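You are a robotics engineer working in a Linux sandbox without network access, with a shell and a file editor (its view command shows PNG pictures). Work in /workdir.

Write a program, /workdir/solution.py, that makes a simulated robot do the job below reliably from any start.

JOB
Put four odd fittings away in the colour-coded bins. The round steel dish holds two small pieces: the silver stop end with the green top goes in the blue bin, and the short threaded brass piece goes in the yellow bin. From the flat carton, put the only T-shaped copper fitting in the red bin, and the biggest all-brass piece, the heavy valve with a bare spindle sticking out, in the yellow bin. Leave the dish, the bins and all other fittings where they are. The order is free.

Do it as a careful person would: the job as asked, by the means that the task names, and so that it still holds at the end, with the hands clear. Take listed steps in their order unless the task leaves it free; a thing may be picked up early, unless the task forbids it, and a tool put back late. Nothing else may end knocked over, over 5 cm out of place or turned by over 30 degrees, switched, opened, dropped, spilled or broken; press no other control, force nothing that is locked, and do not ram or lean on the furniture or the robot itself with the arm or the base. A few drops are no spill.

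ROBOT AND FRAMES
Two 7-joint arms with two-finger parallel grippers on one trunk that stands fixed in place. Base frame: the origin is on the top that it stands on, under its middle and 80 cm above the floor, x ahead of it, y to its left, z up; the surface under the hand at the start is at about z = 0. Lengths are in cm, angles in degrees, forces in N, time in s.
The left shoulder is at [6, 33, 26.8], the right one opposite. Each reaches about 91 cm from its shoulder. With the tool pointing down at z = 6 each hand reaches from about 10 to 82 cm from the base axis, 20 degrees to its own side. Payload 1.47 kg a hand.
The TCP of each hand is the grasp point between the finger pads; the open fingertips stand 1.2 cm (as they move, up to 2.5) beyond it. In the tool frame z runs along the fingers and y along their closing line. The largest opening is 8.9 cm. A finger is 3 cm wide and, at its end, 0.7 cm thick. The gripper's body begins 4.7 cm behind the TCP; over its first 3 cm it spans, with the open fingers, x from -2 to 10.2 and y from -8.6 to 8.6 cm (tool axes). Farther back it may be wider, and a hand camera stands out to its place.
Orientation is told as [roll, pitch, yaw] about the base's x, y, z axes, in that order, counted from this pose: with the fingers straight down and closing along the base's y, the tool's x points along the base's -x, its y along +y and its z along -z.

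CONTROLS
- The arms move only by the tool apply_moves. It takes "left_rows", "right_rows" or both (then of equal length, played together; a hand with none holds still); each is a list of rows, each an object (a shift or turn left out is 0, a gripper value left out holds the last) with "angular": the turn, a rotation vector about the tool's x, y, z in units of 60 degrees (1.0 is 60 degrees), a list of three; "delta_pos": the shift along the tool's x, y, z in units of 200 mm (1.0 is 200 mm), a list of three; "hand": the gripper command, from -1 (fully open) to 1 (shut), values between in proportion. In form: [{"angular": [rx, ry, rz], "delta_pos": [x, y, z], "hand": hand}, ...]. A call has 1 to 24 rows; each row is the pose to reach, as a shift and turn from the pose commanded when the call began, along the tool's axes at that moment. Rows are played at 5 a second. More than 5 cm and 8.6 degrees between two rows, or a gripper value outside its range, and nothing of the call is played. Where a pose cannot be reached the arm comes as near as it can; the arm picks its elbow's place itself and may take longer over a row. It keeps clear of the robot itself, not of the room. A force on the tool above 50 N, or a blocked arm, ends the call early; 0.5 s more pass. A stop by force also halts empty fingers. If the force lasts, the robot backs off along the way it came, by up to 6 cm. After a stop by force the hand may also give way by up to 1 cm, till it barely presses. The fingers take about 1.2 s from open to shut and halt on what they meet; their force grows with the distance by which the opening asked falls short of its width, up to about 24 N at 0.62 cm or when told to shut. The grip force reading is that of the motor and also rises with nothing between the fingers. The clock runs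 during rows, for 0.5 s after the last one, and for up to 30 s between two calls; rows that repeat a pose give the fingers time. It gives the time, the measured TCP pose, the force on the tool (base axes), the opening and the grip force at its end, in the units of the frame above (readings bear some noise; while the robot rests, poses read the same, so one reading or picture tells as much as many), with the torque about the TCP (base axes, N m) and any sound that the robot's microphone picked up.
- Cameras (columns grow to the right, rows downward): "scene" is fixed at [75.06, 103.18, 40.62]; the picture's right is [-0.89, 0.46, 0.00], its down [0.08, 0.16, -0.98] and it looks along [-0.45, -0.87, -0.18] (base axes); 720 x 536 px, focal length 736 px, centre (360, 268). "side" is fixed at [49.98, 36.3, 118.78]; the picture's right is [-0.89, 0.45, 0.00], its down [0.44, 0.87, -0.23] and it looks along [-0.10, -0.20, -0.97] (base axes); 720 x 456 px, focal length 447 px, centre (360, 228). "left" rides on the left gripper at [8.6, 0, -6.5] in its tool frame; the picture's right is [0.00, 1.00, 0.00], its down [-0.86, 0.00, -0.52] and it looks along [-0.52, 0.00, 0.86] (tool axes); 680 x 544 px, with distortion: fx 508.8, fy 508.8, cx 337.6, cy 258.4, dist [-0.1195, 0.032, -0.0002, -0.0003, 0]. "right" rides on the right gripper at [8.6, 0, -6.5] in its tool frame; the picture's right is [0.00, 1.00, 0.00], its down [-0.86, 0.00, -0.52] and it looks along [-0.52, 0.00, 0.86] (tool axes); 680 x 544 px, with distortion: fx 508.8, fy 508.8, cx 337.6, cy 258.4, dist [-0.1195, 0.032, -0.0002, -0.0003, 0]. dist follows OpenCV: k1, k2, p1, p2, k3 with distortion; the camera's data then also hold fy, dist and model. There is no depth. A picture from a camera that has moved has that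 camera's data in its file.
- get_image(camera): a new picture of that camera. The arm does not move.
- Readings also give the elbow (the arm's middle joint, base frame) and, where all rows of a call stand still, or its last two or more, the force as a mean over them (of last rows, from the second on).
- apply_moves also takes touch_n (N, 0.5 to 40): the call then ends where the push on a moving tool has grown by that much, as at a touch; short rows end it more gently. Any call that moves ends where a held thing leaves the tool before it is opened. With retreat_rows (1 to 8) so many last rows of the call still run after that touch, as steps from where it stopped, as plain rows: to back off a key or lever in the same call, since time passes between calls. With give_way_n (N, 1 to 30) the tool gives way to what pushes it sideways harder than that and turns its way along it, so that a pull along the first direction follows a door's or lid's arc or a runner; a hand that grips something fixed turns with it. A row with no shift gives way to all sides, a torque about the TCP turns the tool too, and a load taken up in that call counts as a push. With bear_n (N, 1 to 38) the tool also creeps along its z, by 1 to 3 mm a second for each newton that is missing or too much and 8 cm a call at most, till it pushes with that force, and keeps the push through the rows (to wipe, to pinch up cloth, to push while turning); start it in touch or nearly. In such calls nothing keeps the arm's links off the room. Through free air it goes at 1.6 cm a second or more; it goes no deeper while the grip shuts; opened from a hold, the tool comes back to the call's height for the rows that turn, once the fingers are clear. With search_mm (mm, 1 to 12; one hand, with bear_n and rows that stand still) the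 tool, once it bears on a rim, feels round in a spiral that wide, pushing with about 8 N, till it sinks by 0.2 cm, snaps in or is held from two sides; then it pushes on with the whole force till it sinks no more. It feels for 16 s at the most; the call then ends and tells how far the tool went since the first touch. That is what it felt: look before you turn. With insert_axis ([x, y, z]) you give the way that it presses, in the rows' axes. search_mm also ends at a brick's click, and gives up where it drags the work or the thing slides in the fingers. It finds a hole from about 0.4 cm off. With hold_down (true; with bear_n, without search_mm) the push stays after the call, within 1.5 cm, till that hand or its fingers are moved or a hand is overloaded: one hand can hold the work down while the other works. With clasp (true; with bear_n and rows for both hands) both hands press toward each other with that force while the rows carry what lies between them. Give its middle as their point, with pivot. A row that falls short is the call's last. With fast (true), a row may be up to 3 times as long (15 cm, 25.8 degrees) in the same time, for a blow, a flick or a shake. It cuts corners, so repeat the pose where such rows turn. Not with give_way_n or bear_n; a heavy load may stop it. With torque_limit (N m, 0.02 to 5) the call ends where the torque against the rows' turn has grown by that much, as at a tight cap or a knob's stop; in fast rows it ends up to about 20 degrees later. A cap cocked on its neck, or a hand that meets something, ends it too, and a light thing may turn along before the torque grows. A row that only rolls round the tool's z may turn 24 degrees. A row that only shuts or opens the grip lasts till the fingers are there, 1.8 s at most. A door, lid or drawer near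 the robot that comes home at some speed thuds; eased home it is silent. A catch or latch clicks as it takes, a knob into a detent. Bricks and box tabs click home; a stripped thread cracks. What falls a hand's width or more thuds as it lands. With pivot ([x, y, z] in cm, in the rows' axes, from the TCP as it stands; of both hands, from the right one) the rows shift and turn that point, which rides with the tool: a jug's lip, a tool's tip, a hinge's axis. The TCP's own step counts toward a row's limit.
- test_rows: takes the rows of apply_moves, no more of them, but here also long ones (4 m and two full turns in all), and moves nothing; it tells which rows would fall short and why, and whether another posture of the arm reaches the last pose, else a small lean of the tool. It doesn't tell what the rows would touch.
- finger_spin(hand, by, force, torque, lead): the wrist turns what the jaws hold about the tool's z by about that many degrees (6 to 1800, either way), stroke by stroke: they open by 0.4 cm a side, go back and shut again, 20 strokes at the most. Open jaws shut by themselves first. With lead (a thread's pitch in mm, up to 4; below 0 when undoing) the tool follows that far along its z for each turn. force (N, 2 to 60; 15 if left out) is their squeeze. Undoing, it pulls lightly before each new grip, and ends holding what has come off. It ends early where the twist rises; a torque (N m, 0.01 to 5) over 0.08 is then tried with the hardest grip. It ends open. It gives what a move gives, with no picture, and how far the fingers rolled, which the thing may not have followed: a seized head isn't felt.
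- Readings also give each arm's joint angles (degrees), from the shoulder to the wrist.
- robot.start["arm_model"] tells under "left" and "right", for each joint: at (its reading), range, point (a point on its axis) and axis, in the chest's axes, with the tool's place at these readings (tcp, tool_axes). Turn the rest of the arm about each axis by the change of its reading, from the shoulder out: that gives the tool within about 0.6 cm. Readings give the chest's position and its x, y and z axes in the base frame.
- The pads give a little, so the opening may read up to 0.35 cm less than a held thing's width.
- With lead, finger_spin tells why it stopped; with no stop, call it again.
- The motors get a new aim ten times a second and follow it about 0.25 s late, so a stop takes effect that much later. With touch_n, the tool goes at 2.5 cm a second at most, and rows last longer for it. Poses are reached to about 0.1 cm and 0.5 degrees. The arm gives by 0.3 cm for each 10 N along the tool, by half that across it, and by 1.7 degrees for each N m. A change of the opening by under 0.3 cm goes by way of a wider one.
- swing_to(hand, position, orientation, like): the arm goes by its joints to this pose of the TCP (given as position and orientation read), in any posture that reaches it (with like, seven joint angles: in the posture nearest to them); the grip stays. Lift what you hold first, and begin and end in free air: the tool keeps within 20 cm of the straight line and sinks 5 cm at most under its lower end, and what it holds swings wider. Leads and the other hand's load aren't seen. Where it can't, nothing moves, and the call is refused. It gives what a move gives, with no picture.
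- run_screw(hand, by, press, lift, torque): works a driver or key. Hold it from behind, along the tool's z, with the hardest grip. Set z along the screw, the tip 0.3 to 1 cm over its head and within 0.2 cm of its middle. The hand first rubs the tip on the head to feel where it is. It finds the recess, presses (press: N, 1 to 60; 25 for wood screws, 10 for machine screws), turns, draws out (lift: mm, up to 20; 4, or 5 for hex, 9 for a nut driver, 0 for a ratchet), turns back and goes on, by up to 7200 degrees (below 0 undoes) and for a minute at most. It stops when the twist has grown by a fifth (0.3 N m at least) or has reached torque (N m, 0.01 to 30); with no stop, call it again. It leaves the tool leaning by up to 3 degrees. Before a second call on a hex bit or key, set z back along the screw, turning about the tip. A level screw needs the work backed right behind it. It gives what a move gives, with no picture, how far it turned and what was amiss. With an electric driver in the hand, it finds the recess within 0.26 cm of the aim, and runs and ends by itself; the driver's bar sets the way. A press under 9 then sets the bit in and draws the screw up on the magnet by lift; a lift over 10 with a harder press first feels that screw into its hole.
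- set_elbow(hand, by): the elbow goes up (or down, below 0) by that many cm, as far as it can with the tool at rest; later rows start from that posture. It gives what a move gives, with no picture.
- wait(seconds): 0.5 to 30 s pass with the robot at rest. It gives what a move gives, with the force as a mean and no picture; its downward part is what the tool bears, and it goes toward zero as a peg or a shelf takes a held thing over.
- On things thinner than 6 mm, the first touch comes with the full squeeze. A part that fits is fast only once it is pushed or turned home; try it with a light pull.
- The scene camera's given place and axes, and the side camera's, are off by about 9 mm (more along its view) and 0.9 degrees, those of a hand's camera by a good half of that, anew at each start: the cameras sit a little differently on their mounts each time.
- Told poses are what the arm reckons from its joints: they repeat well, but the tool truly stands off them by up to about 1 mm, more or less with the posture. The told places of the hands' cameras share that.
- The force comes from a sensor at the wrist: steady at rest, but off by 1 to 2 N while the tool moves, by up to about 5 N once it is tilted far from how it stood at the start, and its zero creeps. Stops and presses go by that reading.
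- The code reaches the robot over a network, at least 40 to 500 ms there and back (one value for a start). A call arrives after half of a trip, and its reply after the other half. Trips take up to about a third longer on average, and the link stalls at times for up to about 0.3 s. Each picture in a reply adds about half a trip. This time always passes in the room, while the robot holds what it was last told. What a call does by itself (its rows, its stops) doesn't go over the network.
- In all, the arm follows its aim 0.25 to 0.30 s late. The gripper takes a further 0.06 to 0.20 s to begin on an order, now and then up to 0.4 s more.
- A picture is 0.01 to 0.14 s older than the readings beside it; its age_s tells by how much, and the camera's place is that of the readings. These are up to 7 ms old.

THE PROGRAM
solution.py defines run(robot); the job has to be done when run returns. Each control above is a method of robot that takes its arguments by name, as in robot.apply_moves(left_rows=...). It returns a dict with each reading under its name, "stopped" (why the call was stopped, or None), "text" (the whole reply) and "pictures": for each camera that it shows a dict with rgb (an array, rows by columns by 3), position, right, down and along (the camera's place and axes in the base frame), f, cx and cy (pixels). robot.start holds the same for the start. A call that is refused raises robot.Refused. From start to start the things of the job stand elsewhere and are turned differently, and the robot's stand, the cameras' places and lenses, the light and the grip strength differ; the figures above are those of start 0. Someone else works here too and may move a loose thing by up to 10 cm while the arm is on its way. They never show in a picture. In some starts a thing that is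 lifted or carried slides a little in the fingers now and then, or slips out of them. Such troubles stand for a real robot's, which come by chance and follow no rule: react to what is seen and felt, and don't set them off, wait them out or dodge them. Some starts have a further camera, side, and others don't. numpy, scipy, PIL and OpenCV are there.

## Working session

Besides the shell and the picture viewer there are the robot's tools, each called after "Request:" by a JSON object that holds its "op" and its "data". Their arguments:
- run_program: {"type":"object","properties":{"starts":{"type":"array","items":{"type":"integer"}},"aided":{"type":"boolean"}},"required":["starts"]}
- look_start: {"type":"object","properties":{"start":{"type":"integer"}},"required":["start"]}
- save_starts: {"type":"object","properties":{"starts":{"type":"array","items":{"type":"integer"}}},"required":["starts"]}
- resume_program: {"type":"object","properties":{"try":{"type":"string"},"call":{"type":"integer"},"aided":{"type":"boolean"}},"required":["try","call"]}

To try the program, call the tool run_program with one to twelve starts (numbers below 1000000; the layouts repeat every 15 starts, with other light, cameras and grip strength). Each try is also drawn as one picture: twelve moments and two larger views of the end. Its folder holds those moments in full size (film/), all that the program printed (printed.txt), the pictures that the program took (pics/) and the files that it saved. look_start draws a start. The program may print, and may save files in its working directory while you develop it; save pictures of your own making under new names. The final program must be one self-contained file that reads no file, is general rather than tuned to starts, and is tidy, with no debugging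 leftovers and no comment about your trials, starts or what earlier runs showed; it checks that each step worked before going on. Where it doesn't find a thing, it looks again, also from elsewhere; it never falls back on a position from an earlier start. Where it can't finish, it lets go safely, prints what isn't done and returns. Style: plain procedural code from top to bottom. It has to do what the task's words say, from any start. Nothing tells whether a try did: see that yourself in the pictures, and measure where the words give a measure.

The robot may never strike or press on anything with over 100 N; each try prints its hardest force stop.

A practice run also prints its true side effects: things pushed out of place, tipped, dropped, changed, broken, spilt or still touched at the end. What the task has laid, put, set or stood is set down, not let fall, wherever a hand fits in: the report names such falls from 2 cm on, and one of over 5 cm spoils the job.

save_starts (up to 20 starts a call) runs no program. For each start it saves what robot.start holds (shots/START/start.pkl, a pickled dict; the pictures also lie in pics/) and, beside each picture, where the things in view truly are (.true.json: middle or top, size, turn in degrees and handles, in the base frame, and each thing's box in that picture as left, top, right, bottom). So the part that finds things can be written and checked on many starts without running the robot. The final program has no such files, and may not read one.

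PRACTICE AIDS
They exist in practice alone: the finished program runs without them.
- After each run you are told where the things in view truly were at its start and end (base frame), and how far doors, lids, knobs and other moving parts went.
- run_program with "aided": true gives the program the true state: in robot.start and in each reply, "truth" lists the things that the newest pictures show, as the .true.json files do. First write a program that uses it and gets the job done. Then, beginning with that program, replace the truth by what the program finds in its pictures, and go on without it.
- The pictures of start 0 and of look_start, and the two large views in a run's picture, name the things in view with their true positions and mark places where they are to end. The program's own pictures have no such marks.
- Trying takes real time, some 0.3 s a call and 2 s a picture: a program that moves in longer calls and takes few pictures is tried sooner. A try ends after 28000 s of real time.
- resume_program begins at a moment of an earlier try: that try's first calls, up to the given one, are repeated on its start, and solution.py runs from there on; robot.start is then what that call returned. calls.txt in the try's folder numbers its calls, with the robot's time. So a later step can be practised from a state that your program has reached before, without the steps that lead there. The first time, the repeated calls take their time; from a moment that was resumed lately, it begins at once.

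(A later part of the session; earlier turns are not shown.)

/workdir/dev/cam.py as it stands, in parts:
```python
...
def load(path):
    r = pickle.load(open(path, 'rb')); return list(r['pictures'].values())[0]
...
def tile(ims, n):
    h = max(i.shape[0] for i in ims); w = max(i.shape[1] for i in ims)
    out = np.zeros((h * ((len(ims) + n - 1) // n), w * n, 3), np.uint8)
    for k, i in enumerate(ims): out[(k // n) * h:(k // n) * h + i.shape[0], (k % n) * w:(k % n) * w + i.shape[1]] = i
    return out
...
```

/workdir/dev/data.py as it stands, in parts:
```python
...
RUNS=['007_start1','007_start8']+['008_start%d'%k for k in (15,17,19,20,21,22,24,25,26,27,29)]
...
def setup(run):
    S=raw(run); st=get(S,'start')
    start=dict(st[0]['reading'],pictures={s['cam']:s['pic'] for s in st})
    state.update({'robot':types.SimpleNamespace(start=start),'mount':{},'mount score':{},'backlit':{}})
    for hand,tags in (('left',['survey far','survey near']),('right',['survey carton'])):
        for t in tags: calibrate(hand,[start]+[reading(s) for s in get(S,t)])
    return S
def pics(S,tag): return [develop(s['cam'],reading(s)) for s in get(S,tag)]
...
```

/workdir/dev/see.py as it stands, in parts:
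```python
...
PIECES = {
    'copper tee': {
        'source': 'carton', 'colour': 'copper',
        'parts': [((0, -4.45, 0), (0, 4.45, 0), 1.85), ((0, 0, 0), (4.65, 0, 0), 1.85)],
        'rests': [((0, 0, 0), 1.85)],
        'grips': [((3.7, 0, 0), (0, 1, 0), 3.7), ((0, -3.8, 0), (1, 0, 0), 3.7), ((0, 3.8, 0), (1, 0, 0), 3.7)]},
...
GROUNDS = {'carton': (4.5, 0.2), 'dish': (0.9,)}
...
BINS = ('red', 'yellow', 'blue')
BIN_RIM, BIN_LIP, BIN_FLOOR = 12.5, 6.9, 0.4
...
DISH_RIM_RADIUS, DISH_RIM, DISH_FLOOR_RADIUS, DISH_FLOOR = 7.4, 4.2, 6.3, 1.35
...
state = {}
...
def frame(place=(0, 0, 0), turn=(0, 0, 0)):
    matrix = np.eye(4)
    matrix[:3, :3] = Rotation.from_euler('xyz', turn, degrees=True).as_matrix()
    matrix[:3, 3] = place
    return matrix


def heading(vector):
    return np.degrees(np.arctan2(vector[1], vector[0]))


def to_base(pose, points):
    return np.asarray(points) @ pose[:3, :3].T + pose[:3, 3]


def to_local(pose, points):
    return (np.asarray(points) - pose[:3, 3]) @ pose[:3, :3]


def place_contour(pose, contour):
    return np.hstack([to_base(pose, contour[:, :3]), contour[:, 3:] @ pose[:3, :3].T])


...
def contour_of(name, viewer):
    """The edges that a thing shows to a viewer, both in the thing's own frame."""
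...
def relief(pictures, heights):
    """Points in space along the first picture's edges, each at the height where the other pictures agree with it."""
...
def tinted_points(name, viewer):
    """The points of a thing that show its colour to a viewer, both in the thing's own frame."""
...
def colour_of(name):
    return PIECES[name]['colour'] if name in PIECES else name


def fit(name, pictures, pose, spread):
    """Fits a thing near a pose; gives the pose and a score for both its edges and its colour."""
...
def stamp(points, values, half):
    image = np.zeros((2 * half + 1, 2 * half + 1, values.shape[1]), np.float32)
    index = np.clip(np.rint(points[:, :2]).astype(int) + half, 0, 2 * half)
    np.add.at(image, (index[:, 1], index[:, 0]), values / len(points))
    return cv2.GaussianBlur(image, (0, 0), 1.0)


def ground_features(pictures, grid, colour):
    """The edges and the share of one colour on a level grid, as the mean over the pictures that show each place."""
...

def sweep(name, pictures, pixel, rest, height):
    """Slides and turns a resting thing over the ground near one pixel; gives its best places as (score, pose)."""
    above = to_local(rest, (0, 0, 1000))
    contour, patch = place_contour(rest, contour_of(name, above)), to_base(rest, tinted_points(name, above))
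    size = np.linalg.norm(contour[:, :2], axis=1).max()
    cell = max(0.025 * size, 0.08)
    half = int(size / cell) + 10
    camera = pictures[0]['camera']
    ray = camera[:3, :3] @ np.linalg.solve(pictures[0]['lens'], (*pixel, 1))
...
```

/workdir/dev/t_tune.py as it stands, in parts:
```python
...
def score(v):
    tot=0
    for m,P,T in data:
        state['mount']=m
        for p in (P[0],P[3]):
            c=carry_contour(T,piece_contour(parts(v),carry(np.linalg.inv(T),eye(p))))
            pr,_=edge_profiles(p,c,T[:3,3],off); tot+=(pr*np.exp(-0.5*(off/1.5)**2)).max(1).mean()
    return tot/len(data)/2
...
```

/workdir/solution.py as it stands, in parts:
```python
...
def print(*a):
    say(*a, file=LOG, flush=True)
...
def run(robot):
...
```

```bash
cd /workdir/dev; python - <<'E'
s=open('see.py').read()
old=s[s.index("def sweep("):]
new='''def sweep(name, pictures, rest, height, tile):
    """Slides and turns a resting thing over the ground in one tile of the view; gives its best places as (score, pose)."""
    above = to_local(rest, (0, 0, 1000))
    contour, patch = place_contour(rest, contour_of(name, above)), to_base(rest, tinted_points(name, above))
    contour = contour[contour[:, 2] > height - 2.8]
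    size = np.linalg.norm(contour[:, :2], axis=1).max()
    cell = max(0.025 * size, 0.08)
    half = int(size / cell) + 10
    camera = pictures[0]['camera']
    ray = camera[:3, :3] @ (tile[0], tile[1], 1)
    distance, across = (height - camera[2, 3]) / ray[2], heading(camera[:, 0])
    plane = frame(camera[:3, 3] + distance * ray, (0, 0, across))
    reach = int(tile[2] * distance / cell) + half
    grid = to_base(plane, cell * np.mgrid[0:1, -reach:reach + 1, -reach:reach + 1][::-1, 0].transpose(1, 2, 0))
    features = ground_features(pictures, grid, colour_of(name))
    viewer = to_local(plane, np.mean([picture['camera'][:3, 3] for picture in pictures], 0))
    slant = np.eye(4) / cell
    slant[:2, 2] = -viewer[:2] / viewer[2] / cell
    is_round = cKDTree(contour[:, :3]).query(to_base(frame(turn=(0, 0, 50)), contour[:, :3]))[0].max() < 0.3
    yaws = [0] if is_round else range(0, 180, 3) if name in BINS else range(0, 360, 8)
    scores = []
    for yaw in yaws:
        flat = slant @ frame((0, 0, -height), (0, 0, yaw))
        line = place_contour(flat, contour)
        double = 2 * np.arctan2(line[:, 4], line[:, 3])
        blot = stamp(to_base(flat, patch), np.ones((len(patch), 1)), half)
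        template = np.dstack([stamp(line, -np.column_stack([np.cos(double), np.sin(double)]), half),
                              blot - 0.6 * cv2.blur(blot, (half // 2 * 2 + 1,) * 2)])
        scores.append(cv2.matchTemplate(features, template, cv2.TM_CCORR))
    best, turned = np.max(scores, 0), np.argmax(scores, 0)
    peaks = np.argwhere((best == ndimage.maximum_filter(best, 11)) & (best > 0.1))
    return [(best[r, c], frame((*grid[r + half, c + half, :2], 0), (0, 0, across + yaws[turned[r, c]])) @ rest)
            for r, c in peaks]


def recognise(name, pictures):
    """Searches a set of pictures for a bin, the dish or a piece; gives the likeliest pose and its score."""
    if name in PIECES:
        rests = [(frame((0, 0, ground + lift), turn), ground + lift)
                 for turn, lift in PIECES[name]['rests'] for ground in GROUNDS[PIECES[name]['source']]]
        tiles = [(x, y, 0.25) for x in (-0.44, 0, 0.44) for y in (-0.3, 0.1)] + [(0, 0.4, 0.2)]
        spread = [0.35, 0.35, 0.6, 3, 3, 4]
    else:
        rests = [(frame(), BIN_RIM), (frame(turn=(0, 0, 180)), BIN_RIM)] if name in BINS else [(frame(), DISH_RIM)]
        tiles, spread = [(0, 0, 0.7)], [1, 1, 0, 0, 0, 2]
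    fits = [(None, 0)]
    for rest, height in rests:
        guesses = sorted((guess for tile in tiles for guess in sweep(name, pictures, rest, height, tile)),
                         key=lambda guess: -guess[0])
        distinct = []
        for _, pose in guesses[:20]:
            if all(np.abs(pose - other).max() > 0.8 for other in distinct):
                distinct.append(pose)
        fits += [fit(name, pictures, pose, spread) for pose in distinct[:3]]
    state['fits'] = fits[1:]  #D
    return max(fits, key=lambda found: found[1])
'''
s=s.replace(old,new)
open('see.py','w').write(s)
E
export OMP_NUM_THREADS=1 OPENBLAS_NUM_THREADS=1; time python t_bins.py
cat > t_v.py <<'E'
from data import *
import cProfile,pstats
cv2.setNumThreads(1)
S=setup(RUNS[5]); P=pics(S,'gate valve close'); A=pics(S,'gate valve after')
cProfile.run("recognise('brass valve',P); recognise('yellow',A); relief(A,np.arange(0,14,0.25))",'/tmp/p'); pstats.Stats('/tmp/p').sort_stats('cumtime').print_stats(14)
E
python t_v.py | tail -20 | cut -c1-140
```

```text
red    pper tee after 0.37/0.27 e 0.1 y  0 | 0.44/0.30 e 0.2 y  0 | 0.38/0.22 e 0.0 y  0 | 0.45/0.27 e 0.2 y  0 | 0.43/0.24 e 0.1 y  0 | 0.41/0.24 e 0.1 y  0
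red    over           0.34/0.23 e 0.1   3s | 0.34/0.24 e 0.2   4s | 0.41/0.25 e 0.1   3s | 0.35/0.20 e 0.2   3s | 0.31/0.19 e 0.1   3s | 0.33/0.25 e 0.1   2s
yellow te valve after 0.49/0.31 e 0.0 y  0 | 0.48/0.32 e 0.2 y  0 | 0.48/0.31 e 0.1 y  0 | 0.56/0.35 e 0.1 y  0 | 0.48/0.29 e 0.1 y  0 | 0.53/0.32 e 0.3 y  0
yellow over           0.40/0.21 e 0.0   3s | 0.37/0.25 e 0.2   2s | 0.36/0.24 e 0.1   3s | 0.46/0.25 e 0.1   3s | 0.37/0.23 e 0.1   3s | 0.50/0.33 e 0.3   3s
blue   stop end after 0.51/0.33 e 0.0 y  0 | 0.48/0.33 e 0.2 y  0 | 0.46/0.26 e 0.1 y  0 | 0.46/0.31 e 0.1 y  0 | 0.57/0.34 e 0.1 y  0 | 0.49/0.28 e 0.1 y  0
blue   over           0.41/0.24 e 0.1   3s | 0.37/0.20 e 0.2   3s | 0.35/0.21 e 0.1   2s | 0.36/0.19 e 0.1   3s | 0.43/0.23 e 0.2   3s | 0.36/0.21 e 0.1   3s
red    survey near    0.46/0.27 e 0.2 y  0 | 0.45/0.29 e 0.2 y  0 | 0.42/0.25 e 0.1 y  0 | 0.43/0.26 e 0.1 y  0 | 0.47/0.27 e 0.2 y  0 | 0.45/0.28 e 0.1 y  0
yellow survey near    0.44/0.41 e 0.2 y  0 | 0.52/0.40 e 0.1 y  0 | 0.50/0.41 e 0.1 y  0 | 0.47/0.40 e 0.1 y  0 | 0.51/0.42 e 0.1 y  0 | 0.49/0.42 e 0.1 y  0
blue   survey far     0.41/0.29 e 0.2 y  0 | 0.44/0.30 e 0.3 y  0 | 0.42/0.29 e 0.2 y  0 | 0.45/0.30 e 0.2 y  0 | 0.48/0.27 e 0.0 y  0 | 0.42/0.25 e 0.1 y  0
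red    survey carton  0.10/0.10 e 8.3 y176 | 0.10/0.10 e13.6 y  3 | 0.11/0.11 e 7.8 y176 | 0.12/0.12 e12.6 y175 | 0.10/0.10 e 8.7 y176 | 0.11/0.11 e 8.3 y176
red    survey far     0.01/0.00 e32.8 y 96 | 0.02/0.00 e39.9 y173 | 0.01/0.01 e37.6 y  8 | 0.02/0.00 e39.4 y169 | 0.04/0.01 e33.6 y 76 | 0.02/0.01 e35.9 y175
blue   survey carton  0.02/0.02 e79.1 y  4 | 0.02/0.00 e79.9 y172 | 0.03/0.03 e78.7 y 10 | 0.03/0.02 e80.6 y167 | 0.03/0.02 e79.4 y165 | 0.03/0.03 e76.4 y  2
dish   survey near    0.58/0.14 e 0.4 y  0 | 0.42/0.21 e 0.1 y  0 | 0.57/0.13 e 0.2 y  0 | 0.45/0.26 e 0.3 y  0 | 0.63/0.17 e 0.2 y  0 | 0.62/0.16 e 0.3 y  0
dish   s nipple close 0.56/0.07 e 0.1 y  0 | 0.58/0.00 e 0.1 y  0 | 0.59/0.00 e 0.1 y  0 | 0.58/0.00 e 0.1 y  0 | 0.61/0.05 e 0.0 y  0 | 0.61/0.00 e 0.0 y  0
dish   survey far     0.07/0.07 e68.3 y  0 | 0.06/0.06 e65.5 y  0 | 0.05/0.05 e53.4 y  0 | 0.06/0.06 e65.9 y  0 | 0.07/0.06 e50.9 y  0 | 0.08/0.07 e68.7 y  0
dish   survey carton  0.09/0.09 e31.1 y  0 | 0.09/0.08 e31.2 y  0 | 0.09/0.07 e47.0 y  0 | 0.09/0.08 e31.2 y  0 | 0.08/0.07 e47.2 y  0 | 0.11/0.08 e31.1 y  0
   Ordered by: cumulative time
   List reduced from 262 to 14 due to restriction <14>

   ncalls  tottime  percall  cumtime  percall filename:lineno(function)
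        1    0.000    0.000   23.714   23.714 {built-in method builtins.exec}
        1    0.002    0.002   23.714   23.714 <string>:1(<module>)
        2    0.001    0.000   22.097   11.048 /workdir/dev/see.py:405(recognise)
7176/6000    0.007    0.000   11.569    0.002 {built-in method builtins.sorted}
      590    0.001    0.000   11.563    0.020 /workdir/dev/see.py:417(<genexpr>)
       30    0.257    0.009   11.562    0.385 /workdir/dev/see.py:370(sweep)
       18    0.023    0.001   10.528    0.585 /workdir/dev/see.py:338(fit)
       18    3.316    0.184    9.036    0.502 /workdir/dev/see.py:236(fit_contour)
     1380    7.137    0.005    7.137    0.005 {matchTemplate}
      200    0.117    0.001    3.249    0.016 /workdir/dev/see.py:127(in_sight)
      200    1.523    0.008    3.072    0.015 /workdir/dev/see.py:116(inside)
       84    0.007    0.000    2.539    0.030 /workdir/dev/see.py:323(tinted_points)
    18351    2.254    0.000    2.254    0.000 {method 'reduce' of 'numpy.ufunc' objects}
      192    0.086    0.000    2.155    0.011 /workdir/dev/see.py:137(contour_of)


real	1m48.492s
user	3m18.950s
sys	0m3.461s
```

```bash
cd /workdir; sed -n '/^def run/,$p' solution.py; grep -n "def swing" -A22 solution.py | head -60; head -c 3500 runs/009_start18/log.txt; python - <<'E'
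import pickle
s=pickle.load(open('/workdir/shots/0/start.pkl','rb'))
print(s['arm_model']['left']); print(s.keys())
E
```

```text
def run(robot):
    state['robot'] = robot; state['reading'] = robot.start; show('start')
    move('right', route('right', make_pose('right', [36,-33,38], -90, 0), 38))
    elbow(); say(state['reading']['text'][:300])
    go([38,55,40], -90, 22, 36); elbow()
    go([44,24,40], -90, 22, 36); elbow()
    go([24,13,40], -65, 22, 36); elbow()
    go([9,12,20], -160, 20, 22); elbow()
    go([50,56,22], -99, 20, 22); elbow()
    go([51,-4,22], 96, 20, 36); elbow()
    go([36,31,22], 90, 20, 22); elbow()
    go([36,31,38], 90, 20, 22)
    state['reading'] = robot.swing_to(hand='left', position=[36,31,38], orientation=[0,20,-90], like=[0,-30,0,130,0,70,90]); show('swing'); say(state['reading']['text'][:300])
    state['reading'] = robot.swing_to(hand='left', position=[12,5,36], orientation=[0,20,-160], like=[78,-30,0,130,0,70,98]); show('swing')
  t=3.5 right n=14  pos=[35.96, -32.99, 37.99] ori=[0.0, -0.1, -89.8] w=8.87 gf=0.1 F=[0.3, 0.1, 0.3] J=[14, -34, -9, 122, -5, 92, -84] 
  t=8.9 left n=15  pos=[37.97, 55.01, 40.06] ori=[-0.1, 21.8, -90.1] w=8.87 gf=0.1 F=[0.2, 0.0, 0.1] J=[-24, -25, 1, 117, -20, 80, 69] 
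  t=12.4 left n=10  pos=[44.0, 23.96, 39.89] ori=[0.1, 22.0, -90.0] w=8.87 gf=0.0 F=[0.3, 0.2, -0.2] J=[-14, -12, 34, 101, -14, 97, 109] 
  t=15.4 left n=8  pos=[23.97, 12.96, 39.96] ori=[0.2, 22.4, -65.2] w=8.87 gf=0.0 F=[0.1, -0.4, 0.0] J=[-10, -32, 43, 107, 8, 115, 143] 
  t=20.4 left n=16  pos=[9.06, 11.86, 20.03] ori=[0.2, 20.0, -159.8] w=8.87 gf=0.0 F=[0.0, 0.0, 0.0] J=[62, -56, 33, 160, 8, 75, 99] 
  t=26.2 left n=19  pos=[49.94, 56.08, 22.12] ori=[-0.1, 19.9, -98.9] w=8.87 gf=0.0 F=[0.5, -0.1, 0.1] J=[68, -15, -84, 122, -40, 57, 85] 
  t=31.1 left n=17  pos=[50.42, 25.86, 35.96] ori=[0.0, 19.8, 178.4] w=8.87 gf=0.1 F=[-0.2, 0.0, -0.6] J=[76, -37, -49, 120, -38, 70, 37] 
  t=35.1 left n=17  pos=[51.01, -3.91, 21.88] ori=[-0.3, 20.0, 95.8] w=8.87 gf=0.1 F=[0.1, 0.4, -0.1] J=[149, -42, -99, 106, -36, 54, -24] 
  t=39.5 left n=12  pos=[35.99, 30.99, 22.08] ori=[-0.1, 20.2, 90.1] w=8.87 gf=0.0 F=[0.1, 0.3, -0.4] J=[137, 36, -152, 147, 36, 77, -123] 
  t=42.3 left n=6  pos=[36.01, 31.0, 38.03] ori=[0.0, 20.0, 90.0] w=8.87 gf=0.0 F=[0.0, 0.1, -0.3] J=[134, 36, -158, 121, 30, 101, -115] 
{'at': [-51.06, -41.82, 20.61, 128.03, 13.67, 91.75, 145.16], 'range': [[-175.0, 175.0], [-116.0, 118.0], [-175.0, 175.0], [-3.0, 181.0], [-175.0, 175.0], [-95.0, 178.0], [-175.0, 175.0]], 'point': [[6.0, 33.0, 0.0], [6.0, 33.0, 0.0], [-6.28, 17.8, 21.84], [-2.54, 19.49, 25.12], [26.36, 37.47, 33.76], [26.36, 37.47, 33.76], [32.61, 41.83, 24.07]], 'axis': [[0.0, 0.0, -1.0], [-0.7779, 0.6284, 0.0], [0.419, 0.5187, -0.7452], [-0.5632, 0.7923, 0.2347], [-0.8191, -0.5727, -0.0325], [-0.5729, 0.8196, -0.0015], [-0.0025, 0.0001, 1.0]], 'slides': [False, False, False, False, False, False, False], 'tcp': [32.65, 41.82, 9.1], 'tool_axes': [[-1.0, -0.002, -0.0025], [-0.002, 1.0, -0.0001], [0.0025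, -0.0001, -1.0]]}
dict_keys(['stopped', 'text', 't', 'left_position', 'left_orientation', 'left_wrist_force', 'left_moment', 'left_gripper_width', 'left_gripper_force', 'left_joint angles', 'left_elbow', 'right_position', 'right_orientation', 'right_wrist_force', 'right_moment', 'right_gripper_width', 'right_gripper_force', 'right_joint angles', 'right_elbow', 'chest position', 'chest axes', 'pictures', 'arm_model'])
```

View /workdir/start0/pics/000_scene.png

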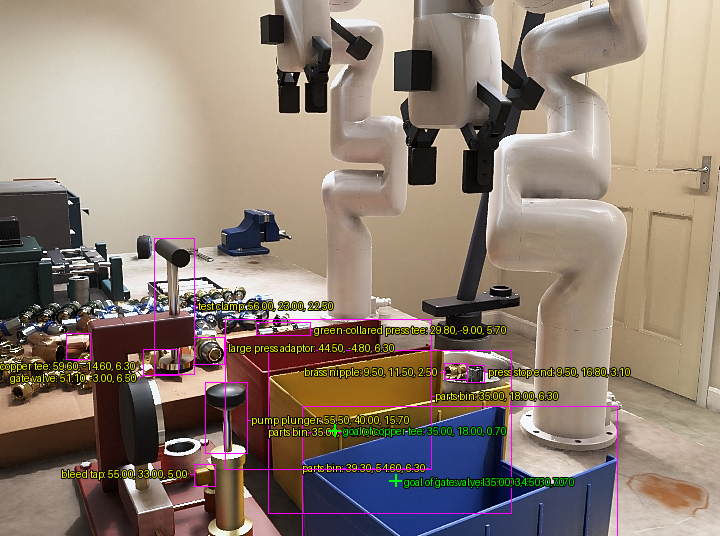

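```bash
cd /workdir; python - <<'E'
import json
for cam in ('scene','side'):
    import glob
    f=glob.glob(f'/workdir/shots/0/pics/*{cam}*.true.json')[0]
    d=json.load(open(f))
    L=d if isinstance(d,list) else d.get('things',d)
    for t in L:
        if 'size' in t and (t['centre'][2]+t['size'][2]/2>8 or True): print(cam,t['name'],t['centre'],t['size'],t.get('yaw'))
E
```

```text
scene press stop end [9.5, 16.8, 3.1] [2.6, 2.6, 3.3] -90.0
scene parts bin [39.3, 54.6, 6.3] [15.0, 23.5, 12.5] -84.0
scene brass nipple [9.5, 11.5, 2.5] [2.5, 2.2, 3.0] -90.0
scene parts bin [35.0, 34.5, 6.3] [15.0, 23.5, 12.5] -90.0
scene copper tee [59.6, -14.6, 6.3] [6.5, 3.7, 8.9] 84.0
scene parts bin [35.0, 18.0, 6.3] [15.0, 23.5, 12.5] -90.0
scene gate valve [51.1, -3.0, 6.5] [7.6, 4.1, 5.6] 96.0
scene small green press elbow [39.1, 55.4, 1.6] [5.6, 2.4, 5.6] -84.0
scene green-collared reducing tee [37.2, -3.4, 5.7] [5.9, 2.6, 8.7] 99.0
scene green-collared press tee [29.8, -9.0, 5.7] [5.9, 2.6, 9.1] 94.0
scene large press adaptor [44.5, -4.8, 6.3] [4.2, 3.6, 5.5] 4.0
scene small green press elbow [46.0, 56.7, 1.6] [5.6, 2.4, 5.6] -84.0
side press stop end [9.5, 16.8, 3.1] [2.6, 2.6, 3.3] -90.0
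side parts bin [39.3, 54.6, 6.3] [15.0, 23.5, 12.5] -84.0
side brass nipple [9.5, 11.5, 2.5] [2.5, 2.2, 3.0] -90.0
side parts bin [35.0, 34.5, 6.3] [15.0, 23.5, 12.5] -90.0
side copper tee [59.6, -14.6, 6.3] [6.5, 3.7, 8.9] 84.0
side parts bin [35.0, 18.0, 6.3] [15.0, 23.5, 12.5] -90.0
side gate valve [51.1, -3.0, 6.5] [7.6, 4.1, 5.6] 96.0
side small green press elbow [39.1, 55.4, 1.6] [5.6, 2.4, 5.6] -84.0
side green-collared reducing tee [37.2, -3.4, 5.7] [5.9, 2.6, 8.7] 99.0
side green-collared press tee [29.8, -9.0, 5.7] [5.9, 2.6, 9.1] 94.0
side large press adaptor [44.5, -4.8, 6.3] [4.2, 3.6, 5.5] 4.0
side small green press elbow [46.0, 56.7, 1.6] [5.6, 2.4, 5.6] -84.0
```

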